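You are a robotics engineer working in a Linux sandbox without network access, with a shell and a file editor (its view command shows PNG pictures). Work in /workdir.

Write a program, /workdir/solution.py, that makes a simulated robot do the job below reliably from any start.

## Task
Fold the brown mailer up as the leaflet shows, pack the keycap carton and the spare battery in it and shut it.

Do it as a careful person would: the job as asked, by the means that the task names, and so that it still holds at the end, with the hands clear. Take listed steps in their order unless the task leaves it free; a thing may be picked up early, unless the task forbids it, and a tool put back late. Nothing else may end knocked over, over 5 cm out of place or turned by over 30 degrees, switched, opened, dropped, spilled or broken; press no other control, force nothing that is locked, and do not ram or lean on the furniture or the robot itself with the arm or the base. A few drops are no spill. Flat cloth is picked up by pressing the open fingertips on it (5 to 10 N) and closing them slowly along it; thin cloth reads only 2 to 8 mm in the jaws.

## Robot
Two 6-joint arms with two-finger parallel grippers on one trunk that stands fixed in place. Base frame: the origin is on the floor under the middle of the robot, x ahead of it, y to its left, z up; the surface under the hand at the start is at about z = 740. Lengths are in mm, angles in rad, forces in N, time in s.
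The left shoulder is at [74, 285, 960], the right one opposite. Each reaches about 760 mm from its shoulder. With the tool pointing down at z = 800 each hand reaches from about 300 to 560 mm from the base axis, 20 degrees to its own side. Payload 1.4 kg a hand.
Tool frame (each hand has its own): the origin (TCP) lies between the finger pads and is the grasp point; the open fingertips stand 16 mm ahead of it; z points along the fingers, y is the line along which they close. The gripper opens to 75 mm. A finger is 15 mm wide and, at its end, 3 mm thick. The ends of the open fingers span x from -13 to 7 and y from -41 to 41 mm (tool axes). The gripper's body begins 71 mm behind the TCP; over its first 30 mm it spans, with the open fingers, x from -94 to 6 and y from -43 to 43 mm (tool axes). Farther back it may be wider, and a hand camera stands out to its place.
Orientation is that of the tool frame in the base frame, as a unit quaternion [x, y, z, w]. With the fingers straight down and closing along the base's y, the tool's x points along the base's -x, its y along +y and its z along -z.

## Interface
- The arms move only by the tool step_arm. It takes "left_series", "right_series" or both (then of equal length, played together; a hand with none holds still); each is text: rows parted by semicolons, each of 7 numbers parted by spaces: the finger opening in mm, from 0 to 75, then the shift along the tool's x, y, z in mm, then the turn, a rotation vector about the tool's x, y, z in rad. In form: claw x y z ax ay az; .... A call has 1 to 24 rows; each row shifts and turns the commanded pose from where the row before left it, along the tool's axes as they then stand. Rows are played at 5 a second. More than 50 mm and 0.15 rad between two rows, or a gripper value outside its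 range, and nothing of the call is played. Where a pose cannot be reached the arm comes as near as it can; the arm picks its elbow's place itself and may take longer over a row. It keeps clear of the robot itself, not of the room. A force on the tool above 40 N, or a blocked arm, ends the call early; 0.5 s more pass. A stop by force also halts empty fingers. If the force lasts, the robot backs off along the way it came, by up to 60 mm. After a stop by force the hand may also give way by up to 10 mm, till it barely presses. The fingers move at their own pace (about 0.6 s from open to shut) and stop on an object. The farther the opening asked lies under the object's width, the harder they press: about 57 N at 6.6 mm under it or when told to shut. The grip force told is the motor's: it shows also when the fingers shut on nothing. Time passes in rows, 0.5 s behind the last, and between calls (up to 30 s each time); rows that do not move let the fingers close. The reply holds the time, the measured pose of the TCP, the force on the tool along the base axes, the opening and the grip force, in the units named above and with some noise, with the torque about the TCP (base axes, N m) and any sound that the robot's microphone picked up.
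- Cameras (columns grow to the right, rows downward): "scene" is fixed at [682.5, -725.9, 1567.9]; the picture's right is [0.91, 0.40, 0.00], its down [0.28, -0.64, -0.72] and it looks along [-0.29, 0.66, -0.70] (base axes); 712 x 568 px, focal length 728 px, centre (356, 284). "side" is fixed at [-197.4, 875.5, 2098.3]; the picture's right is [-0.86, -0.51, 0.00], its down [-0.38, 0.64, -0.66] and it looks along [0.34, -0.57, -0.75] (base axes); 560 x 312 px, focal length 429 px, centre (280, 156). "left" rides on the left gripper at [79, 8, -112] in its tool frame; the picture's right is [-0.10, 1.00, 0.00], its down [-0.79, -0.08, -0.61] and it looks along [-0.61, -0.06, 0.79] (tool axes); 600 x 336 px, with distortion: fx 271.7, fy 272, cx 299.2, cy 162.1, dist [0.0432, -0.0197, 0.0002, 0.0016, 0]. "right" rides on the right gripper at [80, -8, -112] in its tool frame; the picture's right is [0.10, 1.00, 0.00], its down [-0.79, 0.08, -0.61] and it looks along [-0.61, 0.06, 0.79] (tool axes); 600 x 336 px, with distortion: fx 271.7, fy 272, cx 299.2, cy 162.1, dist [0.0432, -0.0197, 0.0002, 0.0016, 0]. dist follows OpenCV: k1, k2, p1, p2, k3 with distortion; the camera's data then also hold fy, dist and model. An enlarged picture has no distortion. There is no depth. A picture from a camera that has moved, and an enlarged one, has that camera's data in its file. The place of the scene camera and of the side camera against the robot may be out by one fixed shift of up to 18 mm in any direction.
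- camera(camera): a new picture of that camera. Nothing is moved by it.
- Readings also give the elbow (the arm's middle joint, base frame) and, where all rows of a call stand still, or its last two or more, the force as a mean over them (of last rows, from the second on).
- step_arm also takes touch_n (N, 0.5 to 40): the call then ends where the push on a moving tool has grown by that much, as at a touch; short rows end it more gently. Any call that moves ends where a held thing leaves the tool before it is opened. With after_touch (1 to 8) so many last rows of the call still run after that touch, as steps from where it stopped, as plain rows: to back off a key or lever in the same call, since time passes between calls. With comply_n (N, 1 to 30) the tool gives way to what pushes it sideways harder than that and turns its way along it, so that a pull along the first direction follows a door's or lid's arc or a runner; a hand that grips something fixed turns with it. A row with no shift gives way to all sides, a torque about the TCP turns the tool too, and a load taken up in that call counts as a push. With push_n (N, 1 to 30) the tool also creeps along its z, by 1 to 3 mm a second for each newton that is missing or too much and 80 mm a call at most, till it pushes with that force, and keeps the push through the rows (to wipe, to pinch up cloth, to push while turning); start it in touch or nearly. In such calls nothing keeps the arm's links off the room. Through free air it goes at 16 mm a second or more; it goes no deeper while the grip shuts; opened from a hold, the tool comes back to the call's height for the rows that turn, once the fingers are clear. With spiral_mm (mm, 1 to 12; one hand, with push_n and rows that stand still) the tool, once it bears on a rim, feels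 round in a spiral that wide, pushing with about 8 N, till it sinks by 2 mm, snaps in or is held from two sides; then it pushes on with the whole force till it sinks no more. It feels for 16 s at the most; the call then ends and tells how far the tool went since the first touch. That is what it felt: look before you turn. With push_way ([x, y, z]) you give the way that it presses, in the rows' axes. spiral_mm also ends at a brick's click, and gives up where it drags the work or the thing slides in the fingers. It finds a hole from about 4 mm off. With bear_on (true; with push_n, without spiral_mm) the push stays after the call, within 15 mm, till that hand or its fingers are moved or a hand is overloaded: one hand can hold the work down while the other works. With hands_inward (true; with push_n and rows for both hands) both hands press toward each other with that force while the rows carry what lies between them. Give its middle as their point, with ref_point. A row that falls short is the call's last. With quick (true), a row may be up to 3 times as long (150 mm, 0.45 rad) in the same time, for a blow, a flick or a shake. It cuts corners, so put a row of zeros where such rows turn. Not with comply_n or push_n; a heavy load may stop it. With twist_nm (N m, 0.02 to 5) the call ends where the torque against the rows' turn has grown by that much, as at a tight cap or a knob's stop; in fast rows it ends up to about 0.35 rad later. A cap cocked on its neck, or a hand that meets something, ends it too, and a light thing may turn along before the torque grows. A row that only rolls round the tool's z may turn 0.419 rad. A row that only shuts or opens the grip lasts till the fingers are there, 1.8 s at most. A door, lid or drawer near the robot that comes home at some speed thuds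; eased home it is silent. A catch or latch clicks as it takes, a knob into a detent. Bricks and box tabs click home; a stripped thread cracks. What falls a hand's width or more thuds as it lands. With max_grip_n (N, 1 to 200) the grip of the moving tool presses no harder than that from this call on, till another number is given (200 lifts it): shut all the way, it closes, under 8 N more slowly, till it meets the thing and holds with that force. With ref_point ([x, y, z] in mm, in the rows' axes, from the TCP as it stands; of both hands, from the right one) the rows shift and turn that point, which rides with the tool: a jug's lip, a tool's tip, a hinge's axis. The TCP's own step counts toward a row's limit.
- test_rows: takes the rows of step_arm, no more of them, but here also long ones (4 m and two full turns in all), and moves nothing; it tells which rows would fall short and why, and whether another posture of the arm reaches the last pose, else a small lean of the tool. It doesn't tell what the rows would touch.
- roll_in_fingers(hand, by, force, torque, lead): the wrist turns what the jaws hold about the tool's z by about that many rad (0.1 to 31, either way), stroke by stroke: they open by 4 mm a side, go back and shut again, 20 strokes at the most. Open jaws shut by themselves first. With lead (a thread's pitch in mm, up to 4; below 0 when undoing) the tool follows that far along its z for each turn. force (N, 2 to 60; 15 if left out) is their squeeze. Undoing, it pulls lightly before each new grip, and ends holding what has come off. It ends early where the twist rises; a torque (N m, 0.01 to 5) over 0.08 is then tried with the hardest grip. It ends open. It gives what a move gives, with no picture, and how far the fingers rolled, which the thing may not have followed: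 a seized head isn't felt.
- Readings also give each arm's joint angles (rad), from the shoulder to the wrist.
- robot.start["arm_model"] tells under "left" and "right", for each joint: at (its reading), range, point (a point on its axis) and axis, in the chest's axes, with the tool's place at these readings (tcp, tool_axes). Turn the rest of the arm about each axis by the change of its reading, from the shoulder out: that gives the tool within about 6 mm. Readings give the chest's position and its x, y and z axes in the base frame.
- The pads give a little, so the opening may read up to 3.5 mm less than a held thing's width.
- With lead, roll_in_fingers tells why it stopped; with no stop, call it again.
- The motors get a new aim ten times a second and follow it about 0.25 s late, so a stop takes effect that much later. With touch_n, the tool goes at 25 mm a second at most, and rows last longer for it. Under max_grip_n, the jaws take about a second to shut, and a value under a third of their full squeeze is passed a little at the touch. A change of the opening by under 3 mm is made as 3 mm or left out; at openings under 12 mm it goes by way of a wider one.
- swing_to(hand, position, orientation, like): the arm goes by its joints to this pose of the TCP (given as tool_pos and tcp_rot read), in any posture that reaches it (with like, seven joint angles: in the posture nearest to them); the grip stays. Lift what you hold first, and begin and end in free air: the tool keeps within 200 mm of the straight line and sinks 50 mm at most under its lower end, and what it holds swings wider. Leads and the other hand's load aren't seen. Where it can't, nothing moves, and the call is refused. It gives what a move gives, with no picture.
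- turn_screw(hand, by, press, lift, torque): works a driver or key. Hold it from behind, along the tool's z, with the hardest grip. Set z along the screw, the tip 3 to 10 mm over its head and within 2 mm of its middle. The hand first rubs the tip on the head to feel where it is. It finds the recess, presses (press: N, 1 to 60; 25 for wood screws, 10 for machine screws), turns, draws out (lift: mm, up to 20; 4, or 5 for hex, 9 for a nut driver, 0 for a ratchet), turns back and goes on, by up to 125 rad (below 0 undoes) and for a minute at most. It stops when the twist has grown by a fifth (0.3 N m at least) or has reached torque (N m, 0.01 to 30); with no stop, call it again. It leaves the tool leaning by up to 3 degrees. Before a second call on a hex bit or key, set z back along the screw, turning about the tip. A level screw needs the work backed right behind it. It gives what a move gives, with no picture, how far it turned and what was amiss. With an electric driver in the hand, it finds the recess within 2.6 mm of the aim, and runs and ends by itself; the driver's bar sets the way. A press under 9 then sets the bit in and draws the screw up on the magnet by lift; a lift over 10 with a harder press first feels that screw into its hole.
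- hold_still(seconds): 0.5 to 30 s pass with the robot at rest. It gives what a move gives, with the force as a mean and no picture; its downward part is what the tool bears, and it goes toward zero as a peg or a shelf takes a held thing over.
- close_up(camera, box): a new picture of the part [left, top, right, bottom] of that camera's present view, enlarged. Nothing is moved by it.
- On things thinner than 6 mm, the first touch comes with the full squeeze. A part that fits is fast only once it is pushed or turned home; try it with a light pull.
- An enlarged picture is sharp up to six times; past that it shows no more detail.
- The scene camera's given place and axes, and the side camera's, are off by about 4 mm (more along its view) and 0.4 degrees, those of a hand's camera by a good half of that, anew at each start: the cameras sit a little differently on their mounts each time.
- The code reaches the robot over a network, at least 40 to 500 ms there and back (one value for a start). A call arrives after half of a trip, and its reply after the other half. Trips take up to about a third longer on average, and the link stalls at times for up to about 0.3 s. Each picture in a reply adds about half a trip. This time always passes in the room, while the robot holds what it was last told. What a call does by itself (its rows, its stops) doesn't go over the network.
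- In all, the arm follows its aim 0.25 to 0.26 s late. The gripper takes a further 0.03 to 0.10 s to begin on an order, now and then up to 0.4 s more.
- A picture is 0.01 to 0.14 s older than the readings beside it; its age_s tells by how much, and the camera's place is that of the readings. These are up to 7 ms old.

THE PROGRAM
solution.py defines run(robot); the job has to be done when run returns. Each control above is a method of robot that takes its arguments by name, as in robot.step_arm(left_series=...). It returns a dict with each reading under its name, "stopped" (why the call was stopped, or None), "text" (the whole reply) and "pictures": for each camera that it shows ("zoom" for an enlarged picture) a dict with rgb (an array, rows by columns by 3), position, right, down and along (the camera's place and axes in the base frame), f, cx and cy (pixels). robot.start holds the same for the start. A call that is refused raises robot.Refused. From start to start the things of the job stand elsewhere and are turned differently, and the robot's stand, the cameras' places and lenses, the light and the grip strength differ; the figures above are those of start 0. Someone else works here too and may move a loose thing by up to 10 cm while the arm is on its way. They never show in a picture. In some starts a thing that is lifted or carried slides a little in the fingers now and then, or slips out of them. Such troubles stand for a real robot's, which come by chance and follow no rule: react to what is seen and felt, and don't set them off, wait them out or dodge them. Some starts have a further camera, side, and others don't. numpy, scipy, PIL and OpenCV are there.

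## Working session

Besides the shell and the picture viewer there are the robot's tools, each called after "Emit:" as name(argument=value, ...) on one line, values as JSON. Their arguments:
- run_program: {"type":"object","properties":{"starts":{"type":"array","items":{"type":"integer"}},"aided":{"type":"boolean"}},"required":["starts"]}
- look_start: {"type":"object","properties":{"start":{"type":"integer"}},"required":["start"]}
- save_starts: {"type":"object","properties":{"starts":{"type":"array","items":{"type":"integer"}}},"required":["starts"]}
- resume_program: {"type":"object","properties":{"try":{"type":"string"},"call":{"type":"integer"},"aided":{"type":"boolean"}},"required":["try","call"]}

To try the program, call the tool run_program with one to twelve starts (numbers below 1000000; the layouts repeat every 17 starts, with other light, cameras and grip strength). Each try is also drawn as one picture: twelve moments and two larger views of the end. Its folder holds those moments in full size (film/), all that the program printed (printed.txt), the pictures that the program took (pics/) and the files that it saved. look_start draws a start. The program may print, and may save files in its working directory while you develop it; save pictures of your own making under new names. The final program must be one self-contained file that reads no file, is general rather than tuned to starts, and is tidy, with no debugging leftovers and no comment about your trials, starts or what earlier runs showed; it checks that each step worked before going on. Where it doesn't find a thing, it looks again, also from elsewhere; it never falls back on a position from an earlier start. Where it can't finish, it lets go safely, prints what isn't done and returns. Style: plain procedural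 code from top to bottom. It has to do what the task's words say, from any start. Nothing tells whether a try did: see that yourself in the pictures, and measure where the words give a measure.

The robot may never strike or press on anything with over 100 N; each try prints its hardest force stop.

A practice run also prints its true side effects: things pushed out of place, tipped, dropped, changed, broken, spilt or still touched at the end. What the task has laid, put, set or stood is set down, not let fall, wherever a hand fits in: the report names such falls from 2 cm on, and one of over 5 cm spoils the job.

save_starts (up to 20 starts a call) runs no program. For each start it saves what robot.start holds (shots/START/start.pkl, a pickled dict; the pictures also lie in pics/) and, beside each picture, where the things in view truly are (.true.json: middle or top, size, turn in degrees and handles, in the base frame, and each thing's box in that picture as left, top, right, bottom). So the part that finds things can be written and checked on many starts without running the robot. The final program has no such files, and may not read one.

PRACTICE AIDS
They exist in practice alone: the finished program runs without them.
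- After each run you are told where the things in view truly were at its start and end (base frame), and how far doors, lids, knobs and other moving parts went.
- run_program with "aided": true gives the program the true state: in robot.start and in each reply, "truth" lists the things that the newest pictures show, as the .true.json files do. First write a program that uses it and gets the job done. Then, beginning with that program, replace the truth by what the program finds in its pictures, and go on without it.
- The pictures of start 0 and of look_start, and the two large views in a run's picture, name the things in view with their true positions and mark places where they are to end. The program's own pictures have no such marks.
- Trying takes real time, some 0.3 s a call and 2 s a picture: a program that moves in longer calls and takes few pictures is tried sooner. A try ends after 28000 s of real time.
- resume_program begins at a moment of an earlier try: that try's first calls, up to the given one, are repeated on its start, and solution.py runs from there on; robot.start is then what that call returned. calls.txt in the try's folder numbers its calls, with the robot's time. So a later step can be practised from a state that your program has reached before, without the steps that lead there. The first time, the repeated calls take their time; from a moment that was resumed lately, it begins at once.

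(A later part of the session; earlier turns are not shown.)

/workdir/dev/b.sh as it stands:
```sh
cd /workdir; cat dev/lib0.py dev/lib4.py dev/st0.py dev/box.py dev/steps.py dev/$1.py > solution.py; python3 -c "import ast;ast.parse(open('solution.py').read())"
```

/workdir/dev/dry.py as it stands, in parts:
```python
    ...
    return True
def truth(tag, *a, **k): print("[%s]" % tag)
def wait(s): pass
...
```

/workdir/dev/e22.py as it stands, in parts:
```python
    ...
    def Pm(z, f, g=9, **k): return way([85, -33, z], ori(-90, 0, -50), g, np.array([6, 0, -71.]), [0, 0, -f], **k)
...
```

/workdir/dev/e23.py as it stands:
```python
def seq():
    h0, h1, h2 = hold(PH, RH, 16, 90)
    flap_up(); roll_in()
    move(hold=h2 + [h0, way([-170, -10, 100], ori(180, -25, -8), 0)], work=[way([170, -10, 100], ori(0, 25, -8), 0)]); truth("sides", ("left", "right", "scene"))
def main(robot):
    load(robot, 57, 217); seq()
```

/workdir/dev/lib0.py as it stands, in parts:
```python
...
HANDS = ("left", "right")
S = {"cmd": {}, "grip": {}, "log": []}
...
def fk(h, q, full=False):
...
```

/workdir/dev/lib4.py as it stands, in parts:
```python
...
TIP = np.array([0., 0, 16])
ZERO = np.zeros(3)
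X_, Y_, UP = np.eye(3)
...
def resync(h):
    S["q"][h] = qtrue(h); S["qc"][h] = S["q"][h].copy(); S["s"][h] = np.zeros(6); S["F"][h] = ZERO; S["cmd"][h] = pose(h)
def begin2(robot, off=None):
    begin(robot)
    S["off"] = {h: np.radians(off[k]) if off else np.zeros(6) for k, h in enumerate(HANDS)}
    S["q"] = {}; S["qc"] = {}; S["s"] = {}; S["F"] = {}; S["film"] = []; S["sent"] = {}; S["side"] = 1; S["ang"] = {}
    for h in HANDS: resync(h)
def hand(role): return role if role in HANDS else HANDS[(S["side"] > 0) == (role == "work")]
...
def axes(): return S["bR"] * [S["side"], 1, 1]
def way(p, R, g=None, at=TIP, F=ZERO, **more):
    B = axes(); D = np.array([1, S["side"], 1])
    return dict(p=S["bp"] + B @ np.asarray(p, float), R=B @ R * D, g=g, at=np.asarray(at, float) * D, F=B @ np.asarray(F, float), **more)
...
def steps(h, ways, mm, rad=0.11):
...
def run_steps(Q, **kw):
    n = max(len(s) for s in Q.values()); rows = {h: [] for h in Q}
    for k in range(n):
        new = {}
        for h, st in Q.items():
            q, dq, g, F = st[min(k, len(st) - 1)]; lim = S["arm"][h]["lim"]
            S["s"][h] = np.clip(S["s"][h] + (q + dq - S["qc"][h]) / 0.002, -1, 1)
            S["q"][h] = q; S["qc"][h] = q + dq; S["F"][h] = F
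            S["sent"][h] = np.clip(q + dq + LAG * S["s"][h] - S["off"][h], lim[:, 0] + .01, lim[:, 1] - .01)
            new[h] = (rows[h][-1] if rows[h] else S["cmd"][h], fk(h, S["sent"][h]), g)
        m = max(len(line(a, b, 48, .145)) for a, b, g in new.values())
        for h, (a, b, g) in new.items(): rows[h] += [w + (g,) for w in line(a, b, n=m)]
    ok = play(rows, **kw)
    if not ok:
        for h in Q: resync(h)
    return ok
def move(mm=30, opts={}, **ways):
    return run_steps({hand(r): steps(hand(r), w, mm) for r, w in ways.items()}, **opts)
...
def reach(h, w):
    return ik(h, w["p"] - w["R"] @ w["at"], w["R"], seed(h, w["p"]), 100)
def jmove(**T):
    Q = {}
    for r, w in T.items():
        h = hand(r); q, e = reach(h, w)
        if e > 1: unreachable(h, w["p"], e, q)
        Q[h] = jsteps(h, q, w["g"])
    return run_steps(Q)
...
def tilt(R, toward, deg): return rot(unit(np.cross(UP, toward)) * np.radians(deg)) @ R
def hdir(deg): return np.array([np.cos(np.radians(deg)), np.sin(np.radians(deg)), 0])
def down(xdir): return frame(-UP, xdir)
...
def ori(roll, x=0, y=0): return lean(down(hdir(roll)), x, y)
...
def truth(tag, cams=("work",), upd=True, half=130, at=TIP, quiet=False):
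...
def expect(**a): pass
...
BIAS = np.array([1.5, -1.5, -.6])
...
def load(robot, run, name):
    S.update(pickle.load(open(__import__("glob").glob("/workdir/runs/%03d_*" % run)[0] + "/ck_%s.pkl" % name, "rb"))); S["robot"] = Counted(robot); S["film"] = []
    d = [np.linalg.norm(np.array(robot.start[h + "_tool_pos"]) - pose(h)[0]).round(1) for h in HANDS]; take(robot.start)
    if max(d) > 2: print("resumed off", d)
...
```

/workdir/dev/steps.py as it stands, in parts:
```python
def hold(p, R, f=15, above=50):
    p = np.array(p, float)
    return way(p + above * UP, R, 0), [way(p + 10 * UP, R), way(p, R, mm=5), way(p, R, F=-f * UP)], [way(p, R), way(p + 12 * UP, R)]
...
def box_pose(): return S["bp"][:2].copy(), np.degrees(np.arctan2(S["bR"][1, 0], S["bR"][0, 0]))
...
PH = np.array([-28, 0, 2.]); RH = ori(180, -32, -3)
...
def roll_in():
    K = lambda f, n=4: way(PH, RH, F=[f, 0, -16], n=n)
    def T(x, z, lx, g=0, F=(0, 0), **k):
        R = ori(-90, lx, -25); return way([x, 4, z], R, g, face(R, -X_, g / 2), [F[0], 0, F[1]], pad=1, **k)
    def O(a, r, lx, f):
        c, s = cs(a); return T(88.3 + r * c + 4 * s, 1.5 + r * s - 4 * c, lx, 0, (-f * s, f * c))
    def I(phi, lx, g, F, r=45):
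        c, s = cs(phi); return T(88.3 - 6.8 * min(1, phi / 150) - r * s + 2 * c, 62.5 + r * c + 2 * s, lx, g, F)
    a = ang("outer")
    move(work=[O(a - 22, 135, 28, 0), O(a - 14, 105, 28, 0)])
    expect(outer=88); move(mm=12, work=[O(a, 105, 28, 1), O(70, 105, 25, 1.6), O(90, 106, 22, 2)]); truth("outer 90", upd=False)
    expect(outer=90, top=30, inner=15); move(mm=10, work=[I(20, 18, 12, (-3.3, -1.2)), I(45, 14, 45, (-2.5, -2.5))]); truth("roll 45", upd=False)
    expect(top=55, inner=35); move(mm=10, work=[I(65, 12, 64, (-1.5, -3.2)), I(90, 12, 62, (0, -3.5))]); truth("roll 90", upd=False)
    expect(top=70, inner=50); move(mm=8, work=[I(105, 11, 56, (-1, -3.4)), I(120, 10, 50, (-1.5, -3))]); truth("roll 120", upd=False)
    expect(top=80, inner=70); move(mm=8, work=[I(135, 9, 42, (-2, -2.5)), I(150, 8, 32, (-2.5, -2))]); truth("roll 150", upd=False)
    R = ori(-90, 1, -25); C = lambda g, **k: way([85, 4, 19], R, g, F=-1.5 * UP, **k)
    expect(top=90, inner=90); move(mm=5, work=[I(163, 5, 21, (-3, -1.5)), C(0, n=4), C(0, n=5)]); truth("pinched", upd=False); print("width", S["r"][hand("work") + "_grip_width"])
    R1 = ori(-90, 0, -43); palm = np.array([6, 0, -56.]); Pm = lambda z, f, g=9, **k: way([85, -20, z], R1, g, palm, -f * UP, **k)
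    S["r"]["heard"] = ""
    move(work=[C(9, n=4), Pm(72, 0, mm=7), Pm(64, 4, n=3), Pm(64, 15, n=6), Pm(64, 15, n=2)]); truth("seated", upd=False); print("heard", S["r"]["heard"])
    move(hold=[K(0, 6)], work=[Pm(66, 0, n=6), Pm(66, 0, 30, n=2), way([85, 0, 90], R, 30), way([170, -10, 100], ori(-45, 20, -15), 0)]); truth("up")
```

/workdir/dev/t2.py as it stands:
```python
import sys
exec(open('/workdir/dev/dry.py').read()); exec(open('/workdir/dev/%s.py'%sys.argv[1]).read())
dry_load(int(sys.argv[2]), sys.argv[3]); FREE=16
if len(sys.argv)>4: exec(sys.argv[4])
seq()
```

View /workdir/pics/v.png

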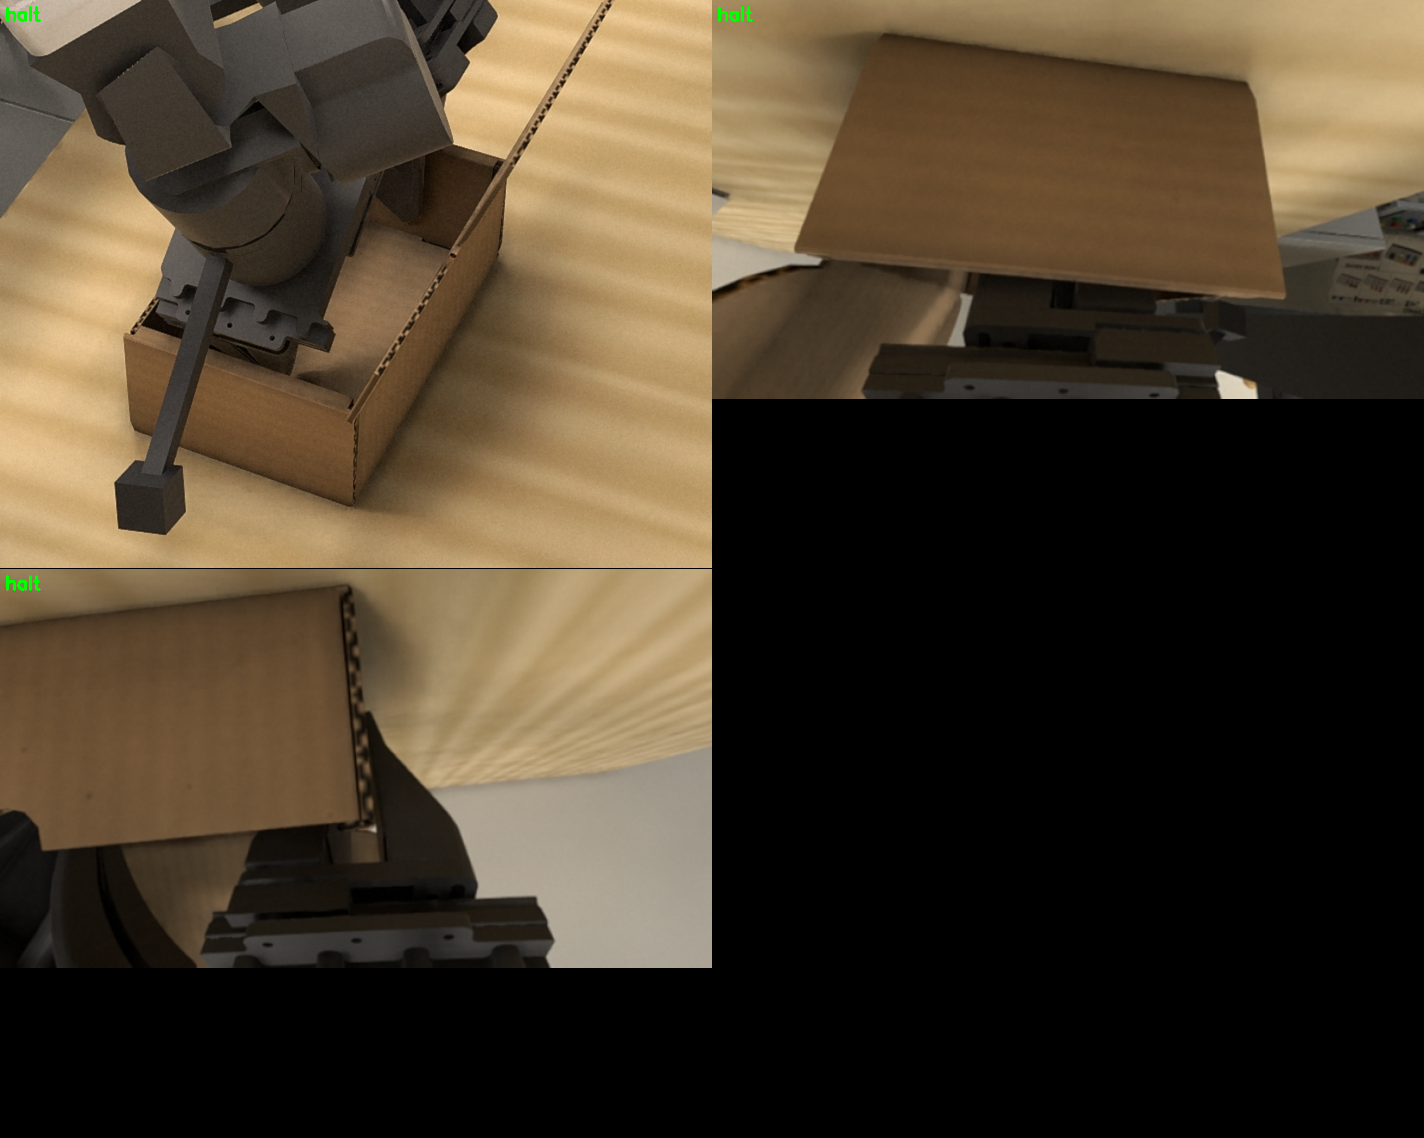

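```bash
cd /workdir; python3 - <<'E'
import json
for t in json.load(open('shots/0/pics/000_scene.true.json'))[:4]: print(t)
E
python3 - <<'E'
s=open('/workdir/dev/steps.py').read()
a=s.index('    R = ori(-90, 1, -25); C = lambda')
s=s[:a]+'''    seat()
def seat():
    K = lambda f, n=4: way(PH, RH, F=[f, 0, -16], n=n)
    R = ori(-90, 1, -25); C = lambda g, x=85, z=8.5, **k: way([x, 4, z], R, g, **k)
    expect(top=90, inner=90); move(mm=5, work=[C(31, 75, 10, F=[-2, 0, -1]), C(0, n=4), C(0, n=5)]); truth("pinched", upd=False); print("width", S["r"][hand("work") + "_grip_width"])
    R1 = ori(-90, 0, -43); palm = np.array([6, 0, -56.]); Pm = lambda z, f, g=9, **k: way([85, -20, z], R1, g, palm, -f * UP, **k)
    move(work=[C(9, n=4)]); move(work=[Pm(72, 0, mm=7), Pm(64, 4, n=3), Pm(64, 15, n=6), Pm(64, 15, n=2)]); truth("seated", upd=False)
    move(hold=[K(0, 6)], work=[Pm(66, 0, n=6), Pm(66, 0, 30, n=2), way([85, 0, 90], R, 30), way([170, -10, 100], ori(-45, 20, -15), 0)]); truth("up")
def world(p, R, g=None, at=TIP, F=ZERO, **k): return dict(p=np.array(p, float), R=R, g=g, at=at, F=np.array(F, float), **k)
def pick(c, yaw, width, back):
    h = hand("work"); c = np.array([c[0], c[1], 740.]); best = []
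    for e in (hdir(yaw), -hdir(yaw)):
        R = tilt(down(e), e, back); q, err = reach(h, world(c, R)); best.append((abs(q[5]) + err, R))
    R = min(best, key=lambda b: b[0])[1]; z = 5 + 6.5 * np.sin(np.radians(back))
    move(work=[world(S["bp"] + axes() @ [170, -10, 130], *fk(h, S["q"][h])[1:])]); jmove(work=world(c + 90 * UP, R, min(75, width + 24))); truth("over", upd=False)
    move(work=[world(c + 30 * UP, R), world(c + z * UP, R, mm=8)]); move(opts=dict(max_grip_n=20), work=[world(c + z * UP, R, 0, n=7)]); print("held", S["r"][h + "_grip_width"], S["r"][h + "_gripper_force"])
    move(work=[world(c + 25 * UP, R, mm=8), world(c + 110 * UP, R)]); return z
def place(x, y, R, z, width):
    jmove(work=way([170, -20, 115], R)); move(work=[way([x, y - 8, 105], R), way([x, y, 60], R, mm=15), way([x, y, z + 3], R, mm=8)]); truth("down", upd=False)
    move(opts=dict(max_grip_n=200), work=[way([x, y, z + 3], R, width + 5, n=4)]); move(work=[way([x, y, 40], R, mm=10), way([x, y - 8, 100], R), way([170, -20, 115], R)])
    T = truth("placed", ("work", "scene"))
    for n in ("spare battery", "keycap carton"):
        if n in T: print(n, S["bR"].T @ (np.array(T[n]["centre"]) + [*BIAS[:2], 0] - S["bp"]), T[n]["yaw"] - box_pose()[1], T[n].get("tilt"))
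'''
open('/workdir/dev/steps.py','w').write(s)
open('/workdir/dev/e24.py','w').write('''def seq():
    h0, h1, h2 = hold(PH, RH, 16, 90)
    seat()
    move(hold=h2 + [h0, way([-170, -10, 100], ori(180, -25, -8), 0)], work=[way([170, -10, 100], ori(0, 25, -8), 0)]); truth("sides", ("left", "right"))
    z = pick([323.5, 241.5], -19.6, 38, 22); place(47, 4, ori(-90, -10, -22), z + 3, 38)
    move(work=[way([200, -20, 115], ori(-45, 20, -15))])
    S["side"] = 1
    z = pick([336.5, -399.5], -5.6, 50, 0); place(22, 0, ori(0, 0, 0), z, 50)
def main(robot):
    load(robot, 58, 246); seq()
''')
E
python3 - <<'E'
s=open('/workdir/dev/dry.py').read()
s=s.replace('def truth(tag, *a, **k): print("[%s]" % tag)','def truth(tag, *a, **k): print("[%s]" % tag); return {}')
open('/workdir/dev/dry.py','w').write(s)
s=open('/workdir/dev/lib4.py').read()
s=s.replace('''        for h in Q: resync(h)''','''        for h in HANDS: resync(h)''')
open('/workdir/dev/lib4.py','w').write(s)
E
python3 dev/t2.py e24 58 246 | grep -v "^\["; sh dev/b.sh e24
```

```text
  line 148 rows 12  gap24@2     l:outerL -1@4 l:topL -1@4 l:fearL -0@6 l:innerL 1@6 l:bearL 2@6
width 32.3
  line 150 rows 4  gap33@0     l:topL -1@0 l:outerL -1@2 l:innerL -1@3 l:fearL -1@3 l:bearL -1@2
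  line 150 rows 14  gap34@4    x199 l:innerL -1@0 l:topL -1@0 l:outerL -1@6 l:bearL -1@0 l:fearL -1@0
  line 151 rows 19  gap34@6     l:innerL -1@0 l:topL -1@4 l:outerL -1@4 l:bearL -1@2 l:fearL 4@6 r:topR 5@0 r:innerR 6@0
  line 4 rows 13       r:topR 5@0 r:innerR 6@0
  line 158 rows 1       
  line 158 rows 10      x190 
  line 159 rows 5      x179 
  line 159 rows 7      x179 
held 32.3 1.7
  line 160 rows 6      x179 
  line 162 rows 4       
  line 162 rows 14       
  line 163 rows 4       l:topL 3@3 l:innerL 4@3 l:fearL 6@3
  line 163 rows 10       l:topL 5@0 l:innerL 6@0 l:fearL 7@0
  line 6 rows 8       
  line 158 rows 1       
  line 158 rows 14       
  line 159 rows 6       
  line 159 rows 7       
held 0.0 43.9
  line 160 rows 6       
  line 162 rows 14       
  line 162 rows 15       r:tuck 10@14
  line 163 rows 4       r:front 6@3 r:lid 8@3 r:back 8@3 r:tuck 10@0
  line 163 rows 11       r:front 9@0Traceback (most recent call last):
  File "<stdin>", line 2, in <module>
KeyError: slice(None, 4, None)
```

```bash
cd /workdir && ls dev runs | head -120 && cat dev/lib0.py && cat dev/lib4.py
```

```text
dev:
a1.py
a2.py
a3.py
a4.py
a5.py
a6.py
a7.py
b.sh
box.py
cal0.pkl
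ck_back.pkl
ck_back1.pkl
ck_back2.pkl
ck_back3.pkl
ck_front.pkl
clear.py
dry.py
e1.py
e10.py
e11.py
e12.py
e13.py
e14.py
e15.py
e16.py
e17.py
e18.py
e19.py
e2.py
e20.py
e21.py
e22.py
e23.py
e24.py
e3.py
e4.py
e5.py
e6.py
e7.py
e8.py
e9.py
lib0.py
lib1.py
lib2.py
lib3.py
lib4.py
off.py
p.sh
plan.py
show.py
st0.py
steps.py
steps_old.py
t1.py
t2.py
t3.py
var
vis0.py
vis1.py

runs:
002_start16
003_start10
004_start0
005_start0
006_start0
007_start0
008_start6
009_start0
010_start0
011_start0
012_start0
013_start0
014_start0
015_start0
016_start0
017_start0
018_start0
019_start0
020_start0
021_start0
022_start0
023_start0
024_start0
025_start0
026_start0
027_start0
028_start0
029_start0
030_start0
031_start0
032_start0
033_start0
034_start0
035_start0
036_start0
037_start0
038_start0
039_start0
040_start0
041_start0
042_start0
043_start0
044_start0
045_start0
046_start0
047_start0
048_start0
049_start0
050_start0
051_start0
052_start0
053_start0
054_start0
055_start0
056_start0
057_start0
058_start0
import numpy as np, pickle, time
from scipy.spatial.transform import Rotation as Rot
np.set_printoptions(precision=1, suppress=True, linewidth=200)
J = [0, 1, 3, 4, 5, 6]
HANDS = ("left", "right")
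S = {"cmd": {}, "grip": {}, "log": []}
class Halt(Exception): pass
def unit(v):
    v = np.asarray(v, float); return v / np.linalg.norm(v)
def rot(v):
    v = np.asarray(v, float); a = np.linalg.norm(v)
    if a < 1e-12: return np.eye(3)
    x, y, z = v / a
    K = np.array([[0, -z, y], [z, 0, -x], [-y, x, 0]])
    return np.eye(3) + np.sin(a) * K + (1 - np.cos(a)) * K @ K
def rotvec(R): return Rot.from_matrix(R).as_rotvec()
def frame(z, x=None, y=None):
    z = unit(z)
    if x is not None:
        x = unit(np.asarray(x, float) - z * np.dot(x, z)); y = np.cross(z, x)
    else:
        y = unit(np.asarray(y, float) - z * np.dot(y, z)); x = np.cross(y, z)
    return np.column_stack([x, y, z])
def load_arms(start):
    S["arm"] = {}
    for h in HANDS:
        m = start["arm_model"][h]; c = np.array(start["chest position"])
        A = np.array(m["tool_axes"]).T
        u, _, v = np.linalg.svd(A)
        S["arm"][h] = dict(at=np.array(m["at"])[J], lim=np.array(m["range"])[J] + [[0, 0], [0, 0], [.15, 0], [0, 0], [0, 0], [0, 0]], pt=np.array(m["point"])[J] + c,
                           ax=np.array([unit(m["axis"][j]) for j in J]), p=np.array(m["tcp"]) + c, R=u @ v)
def fk(h, q, full=False):
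    a = S["arm"][h]; R = np.eye(3); t = np.zeros(3); pts = []; axs = []
    for i in range(6):
        pts.append(R @ a["pt"][i] + t); axs.append(R @ a["ax"][i])
        Q = rot(a["ax"][i] * (q[i] - a["at"][i]))
        t = t + R @ (a["pt"][i] - Q @ a["pt"][i]); R = R @ Q
    p = R @ a["p"] + t
    if full: return p, R @ a["R"], np.array(pts), np.array(axs)
    return p, R @ a["R"]
def ik(h, p, R, q0, n=40):
    q = np.array(q0, float); lim = S["arm"][h]["lim"]
    for _ in range(n):
        pp, RR, pts, axs = fk(h, q, True)
        e = np.r_[p - pp, 200 * rotvec(R @ RR.T)]
        if np.linalg.norm(e) < 0.02: break
        Jm = np.vstack([np.cross(axs, pp - pts).T, 200 * axs.T])
        d = np.linalg.solve(Jm.T @ Jm + 20 * np.eye(6), Jm.T @ e)
        q = np.clip(q + d * min(1, 0.5 / max(np.abs(d).max(), 1e-9)), lim[:, 0], lim[:, 1])
    return q, np.linalg.norm(e)
def take(r):
    S["r"] = {**S.get("r", {}), **r}; return r
def pose(h):
    r = S["r"]; return np.array(r[h + "_tool_pos"]), Rot.from_quat(r[h + "_tcp_rot"]).as_matrix()
def joints(h): return np.array(S["r"][h + "_joint angles"])[J]
def begin(robot):
    S["robot"] = robot; take(robot.start)
    if "arm_model" in robot.start: load_arms(robot.start)
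    for h in HANDS: S["cmd"][h] = pose(h); S["grip"][h] = 75.0
def line(a, b, mm=40, rad=0.12, n=None):
    v = rotvec(b[1] @ a[1].T)
    n = n or int(max(1, np.ceil(np.linalg.norm(b[0] - a[0]) / mm), np.ceil(np.linalg.norm(v) / rad)))
    return [(a[0] + (b[0] - a[0]) * k / n, rot(v * k / n) @ a[1]) for k in range(1, n + 1)]
def play(paths, **kw):
    n = max(len(p) for p in paths.values())
    for s in range(0, n, 24):
        args = {}
        for h, path in paths.items():
            rows = []
            for k in range(s, min(n, s + 24)):
                w = path[min(k, len(path) - 1)]; p0, R0 = S["cmd"][h]
                if len(w) > 2: S["grip"][h] = w[2]
                d = R0.T @ (w[0] - p0); v = rotvec(R0.T @ w[1])
                rows.append("%.1f %.3f %.3f %.3f %.5f %.5f %.5f" % (S["grip"][h], *d, *v))
                S["cmd"][h] = (w[0], w[1])
            args[h + "_series"] = ";".join(rows)
        r = take(S["robot"].step_arm(**args, **kw))
        if r["stopped"] or "out of reach" in r["text"]:
            print("STOP", r["stopped"], [l for l in r["text"].split("\n") if "out of reach" in l])
            for h in paths: S["cmd"][h] = pose(h)
            if S.get("strict", True): raise Halt
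            return False
    return True
def go(h, p, R, g=None, mm=40, rad=0.12, **kw):
    if g is not None: S["grip"][h] = g
    return play({h: line(S["cmd"][h], (np.array(p, float), R), mm, rad)}, **kw)
def project(pic, P):
    d = np.asarray(P, float) - pic["position"]; z = d @ pic["along"]
    x = d @ pic["right"] / z; y = d @ pic["down"] / z
    if "dist" in pic:
        k1, k2, p1, p2, k3 = pic["dist"]; r2 = x * x + y * y; s = 1 + r2 * (k1 + r2 * (k2 + r2 * k3))
        x, y = x * s + 2 * p1 * x * y + p2 * (r2 + 2 * x * x), y * s + p1 * (r2 + 2 * y * y) + 2 * p2 * x * y
    return np.stack([pic["cx"] + pic["f"] * x, pic["cy"] + pic.get("fy", pic["f"]) * y], -1)
def zoom_at(cam, P, half):
    pic = S["robot"].start["pictures"][cam]; u, v = project(pic, P)
    H, W = pic["rgb"].shape[:2]; s = half * pic["f"] / np.dot(np.asarray(P) - pic["position"], pic["along"])
    w, hh = s * W / H, s
    u = np.clip(u, w, W - w); v = np.clip(v, hh, H - hh)
    r = S["robot"].close_up(camera=cam, box=[float(u - w), float(v - hh), float(u + w), float(v + hh)])
    return r["pictures"]["zoom"]
KP = np.array([80., 80, 80, 10, 10, 10])
LAG = np.radians([0.3, 0.67, 0.6, 0.4, 0.43, 0.36])
TIP = np.array([0., 0, 16])
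ZERO = np.zeros(3)
X_, Y_, UP = np.eye(3)
def qread(h): return ik(h, *pose(h), joints(h))[0]
def qtrue(h): return qread(h) + S["off"][h]
def resync(h):
    S["q"][h] = qtrue(h); S["qc"][h] = S["q"][h].copy(); S["s"][h] = np.zeros(6); S["F"][h] = ZERO; S["cmd"][h] = pose(h)
def begin2(robot, off=None):
    begin(robot)
    S["off"] = {h: np.radians(off[k]) if off else np.zeros(6) for k, h in enumerate(HANDS)}
    S["q"] = {}; S["qc"] = {}; S["s"] = {}; S["F"] = {}; S["film"] = []; S["sent"] = {}; S["side"] = 1; S["ang"] = {}
    for h in HANDS: resync(h)
def hand(role): return role if role in HANDS else HANDS[(S["side"] > 0) == (role == "work")]
def jac(h, q, at):
    p, R, pts, axs = fk(h, q, True)
    return np.cross(axs, (p + R @ at - pts) / 1000)
def axes(): return S["bR"] * [S["side"], 1, 1]
def way(p, R, g=None, at=TIP, F=ZERO, **more):
    B = axes(); D = np.array([1, S["side"], 1])
    return dict(p=S["bp"] + B @ np.asarray(p, float), R=B @ R * D, g=g, at=np.asarray(at, float) * D, F=B @ np.asarray(F, float), **more)
def unreachable(h, p, e, q):
    S["un"] = S.get("un", 0) + 1
    if S["un"] < 8: print("UNREACHABLE", h, axes().T @ (p - S["bp"]), round(e), np.round(q, 2).tolist())
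    if e > 6 and "robot" in S: raise Halt
def steps(h, ways, mm, rad=0.11):
    out = []; q = S["q"][h]; F0 = S["F"][h]; g0 = S["grip"][h]
    for w in ways:
        g1 = g0 if w["g"] is None else w["g"]
        p0, R0 = fk(h, q); at0 = w["at"] + [0, np.sign(w["at"][1]) * (g0 - g1) / 2 * w.get("pad", 0), 0]; p0 = p0 + R0 @ at0; v = rotvec(w["R"] @ R0.T)
        n = w.get("n") or int(max(1, np.ceil(np.linalg.norm(w["p"] - p0) / w.get("mm", mm) - .05), np.ceil(np.linalg.norm(v) / rad), np.ceil(np.linalg.norm(w["F"] - F0) / 4), np.ceil(abs(g1 - g0) / 25)))
        for k in range(1, n + 1):
            t = k / n; R = rot(v * t) @ R0; p = p0 + (w["p"] - p0) * t; F = F0 + (w["F"] - F0) * t; at = at0 + (w["at"] - at0) * t
            q, e = ik(h, p - R @ at, R, q)
            if e > 1 and (k == n or e > 6): unreachable(h, p, e, q)
            out.append((q, jac(h, q, at) @ F / KP, g0 + (g1 - g0) * t, F))
        F0 = w["F"]; g0 = g1
    return out
def run_steps(Q, **kw):
    n = max(len(s) for s in Q.values()); rows = {h: [] for h in Q}
    for k in range(n):
        new = {}
        for h, st in Q.items():
            q, dq, g, F = st[min(k, len(st) - 1)]; lim = S["arm"][h]["lim"]
            S["s"][h] = np.clip(S["s"][h] + (q + dq - S["qc"][h]) / 0.002, -1, 1)
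            S["q"][h] = q; S["qc"][h] = q + dq; S["F"][h] = F
            S["sent"][h] = np.clip(q + dq + LAG * S["s"][h] - S["off"][h], lim[:, 0] + .01, lim[:, 1] - .01)
            new[h] = (rows[h][-1] if rows[h] else S["cmd"][h], fk(h, S["sent"][h]), g)
        m = max(len(line(a, b, 48, .145)) for a, b, g in new.values())
        for h, (a, b, g) in new.items(): rows[h] += [w + (g,) for w in line(a, b, n=m)]
    ok = play(rows, **kw)
    if not ok:
        for h in HANDS: resync(h)
    return ok
def move(mm=30, opts={}, **ways):
    return run_steps({hand(r): steps(hand(r), w, mm) for r, w in ways.items()}, **opts)
def jsteps(h, q1, g=None):
    q0 = S["q"][h]; n = 1; g = S["grip"][h] if g is None else g
    while True:
        qs = [q0 + (q1 - q0) * k / n for k in range(n + 1)]; P = [fk(h, q) for q in qs]
        if all(np.linalg.norm(a[0] - b[0]) < 40 and np.linalg.norm(rotvec(a[1].T @ b[1])) < 0.125 for a, b in zip(P, P[1:])): return [(q, np.zeros(6), g, ZERO) for q in qs[1:]]
        n += 1
def seed(h, p):
    b = S["arm"][h]["pt"][0]; a = np.arctan2(p[1] - b[1], p[0] - b[0]) * S["arm"][h]["ax"][0][2]
    return np.array([a, .8, 1.5, .7, 1.57, 0])
def reach(h, w):
    return ik(h, w["p"] - w["R"] @ w["at"], w["R"], seed(h, w["p"]), 100)
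def jmove(**T):
    Q = {}
    for r, w in T.items():
        h = hand(r); q, e = reach(h, w)
        if e > 1: unreachable(h, w["p"], e, q)
        Q[h] = jsteps(h, q, w["g"])
    return run_steps(Q)
def set_box(c, yaw):
    S["bp"] = np.array([c[0], c[1], 740.]); S["bR"] = rot([0, 0, np.radians(yaw)])
def where(role, at=TIP):
    h = hand(role); p, R = fk(h, qtrue(h)); return axes().T @ (p + R @ at - S["bp"])
def force(role, at=TIP):
    h = hand(role)
    if h not in S["sent"]: return ZERO
    q = qread(h); w = 1 / (KP * LAG)
    return axes().T @ np.linalg.lstsq(jac(h, q, at) * w[:, None], KP * (S["sent"][h] - LAG * S["s"][h] - q) * w, rcond=None)[0]
def tilt(R, toward, deg): return rot(unit(np.cross(UP, toward)) * np.radians(deg)) @ R
def hdir(deg): return np.array([np.cos(np.radians(deg)), np.sin(np.radians(deg)), 0])
def down(xdir): return frame(-UP, xdir)
def lean(R, x, y):
    v = np.array([np.tan(np.radians(x)), np.tan(np.radians(y)), 0])
    return tilt(R, v, np.degrees(np.arctan(np.linalg.norm(v)))) if v.any() else R
def ori(roll, x=0, y=0): return lean(down(hdir(roll)), x, y)
def face(R, toward, off): return TIP + [0, np.sign(R[:, 1] @ toward) * off, 0]
def cs(a): return np.cos(np.radians(a)), np.sin(np.radians(a))
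def wait(s): take(S["robot"].hold_still(seconds=s))
# ---- practice only
NAMES = {"front wall": "front", "back wall": "back", "lid": "lid", "tuck flap": "tuck"}
for k, w in (("L", "left"), ("R", "right")):
    NAMES.update({w + " front ear": "fear" + k, w + " back ear": "bear" + k, w + " lid wing": "wing" + k, w + " outer wall": "outer" + k, w + " wall top": "top" + k, w + " inner wall": "inner" + k})
def truth(tag, cams=("work",), upd=True, half=130, at=TIP, quiet=False):
    T = {}
    for c in cams:
        if c in ("scene", "side"):
            pic = SCENE[c]
            P = S["bp"] + S["bR"] @ [0, 10, 60]; u, v = project(pic, P); H, W = pic["size"]
            s = half * pic["f"] / np.dot(P - pic["position"], pic["along"]); w = s * W / H
            u = np.clip(u, w, W - w); v = np.clip(v, s, H - s)
            r = S["robot"].close_up(camera=c, box=[float(u - w), float(v - s), float(u + w), float(v + s)]); im = r["pictures"]["zoom"]
        else:
            c = hand(c); r = S["robot"].camera(camera=c); im = r["pictures"][c]
        take(r); S["film"].append((tag, c, im, r.get("truth"), {h: (joints(h), pose(h), S["r"][h + "_grip_width"]) for h in HANDS}))
        for t in r.get("truth", []): T[t["name"]] = t
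    b = T.get("brown mailer"); s = ""
    if b:
        y0 = np.degrees(np.arctan2(S["bR"][1, 0], S["bR"][0, 0]))
        s = "box %s %+.0f%s" % ((S["bR"].T @ (np.array(b["centre"]) + [*BIAS[:2], -1] - S["bp"])).round().astype(int), b["yaw"] + BIAS[2] - y0, " tilt %.0f" % b["tilt"] if b["tilt"] > .5 else "")
        if upd: set_box(np.array(b["centre"][:2]) + BIAS[:2], b["yaw"] + BIAS[2])
    A = {NAMES.get(n[13:], n): t["now"] for n, t in sorted(T.items()) if "now" in t}; S["ang"].update(A); P = S.setdefault("shown", {}); A = {n: v for n, v in A.items() if abs(v - P.get(n, 0)) > 1}; P.update(A)
    save(S.get("calls", 0)); I = lambda v: " ".join("%.0f" % x for x in v)
    if not quiet: print("[%s t=%.0f #%d]" % (tag, S["r"]["t"], S.get("calls", 0)), s, " ".join("%s=%.0f" % a for a in A.items()), "| H %s (%s |%.0f|) W %s (%s)" % (I(where("hold")), I(force("hold")), np.linalg.norm(S["r"][hand("hold") + "_contact_force"]), I(where("work", at)), " ".join("%.1f" % x for x in force("work", at))))
    pickle.dump(S["film"], open("film.pkl", "wb"))
    return T
def expect(**a): pass
OFF0 = ([0.97,-0.68,1.08,-1.97,2.55,1.06], [-0.39,-0.53,1.06,-1.45,-0.13,1.37])
BIAS = np.array([1.5, -1.5, -.6])
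class Counted:
    def __init__(s, r): s.r = r; s.start = r.start; s.Refused = r.Refused
    def __getattr__(s, n):
        f = getattr(s.r, n)
        def g(*a, **k):
            o = f(*a, **k); S["calls"] = S.get("calls", 0) + 1
            for l in o.get("text", "").split("\n"):
                if n in ("step_arm", "hold_still") and not l.startswith(("played all", "t:", "left_", "right_", "chest", "left joints", "right joints", "truth", "taken")): print("  #%d TEXT" % S["calls"], l[:260])
            return o
        return g
def save(name):
    pickle.dump({k: v for k, v in S.items() if k not in ("robot", "film")}, open("ck_%s.pkl" % name, "wb"))
def load(robot, run, name):
    S.update(pickle.load(open(__import__("glob").glob("/workdir/runs/%03d_*" % run)[0] + "/ck_%s.pkl" % name, "rb"))); S["robot"] = Counted(robot); S["film"] = []
    d = [np.linalg.norm(np.array(robot.start[h + "_tool_pos"]) - pose(h)[0]).round(1) for h in HANDS]; take(robot.start)
    if max(d) > 2: print("resumed off", d)
def need(**k):
    for n, (lo, hi) in k.items():
        if not lo <= S["ang"].get(n, 0) <= hi: print("NEED", n); raise Halt
def run(robot):
    try: main(robot)
    except Halt: truth("halt", ("left", "right", "scene"))
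```

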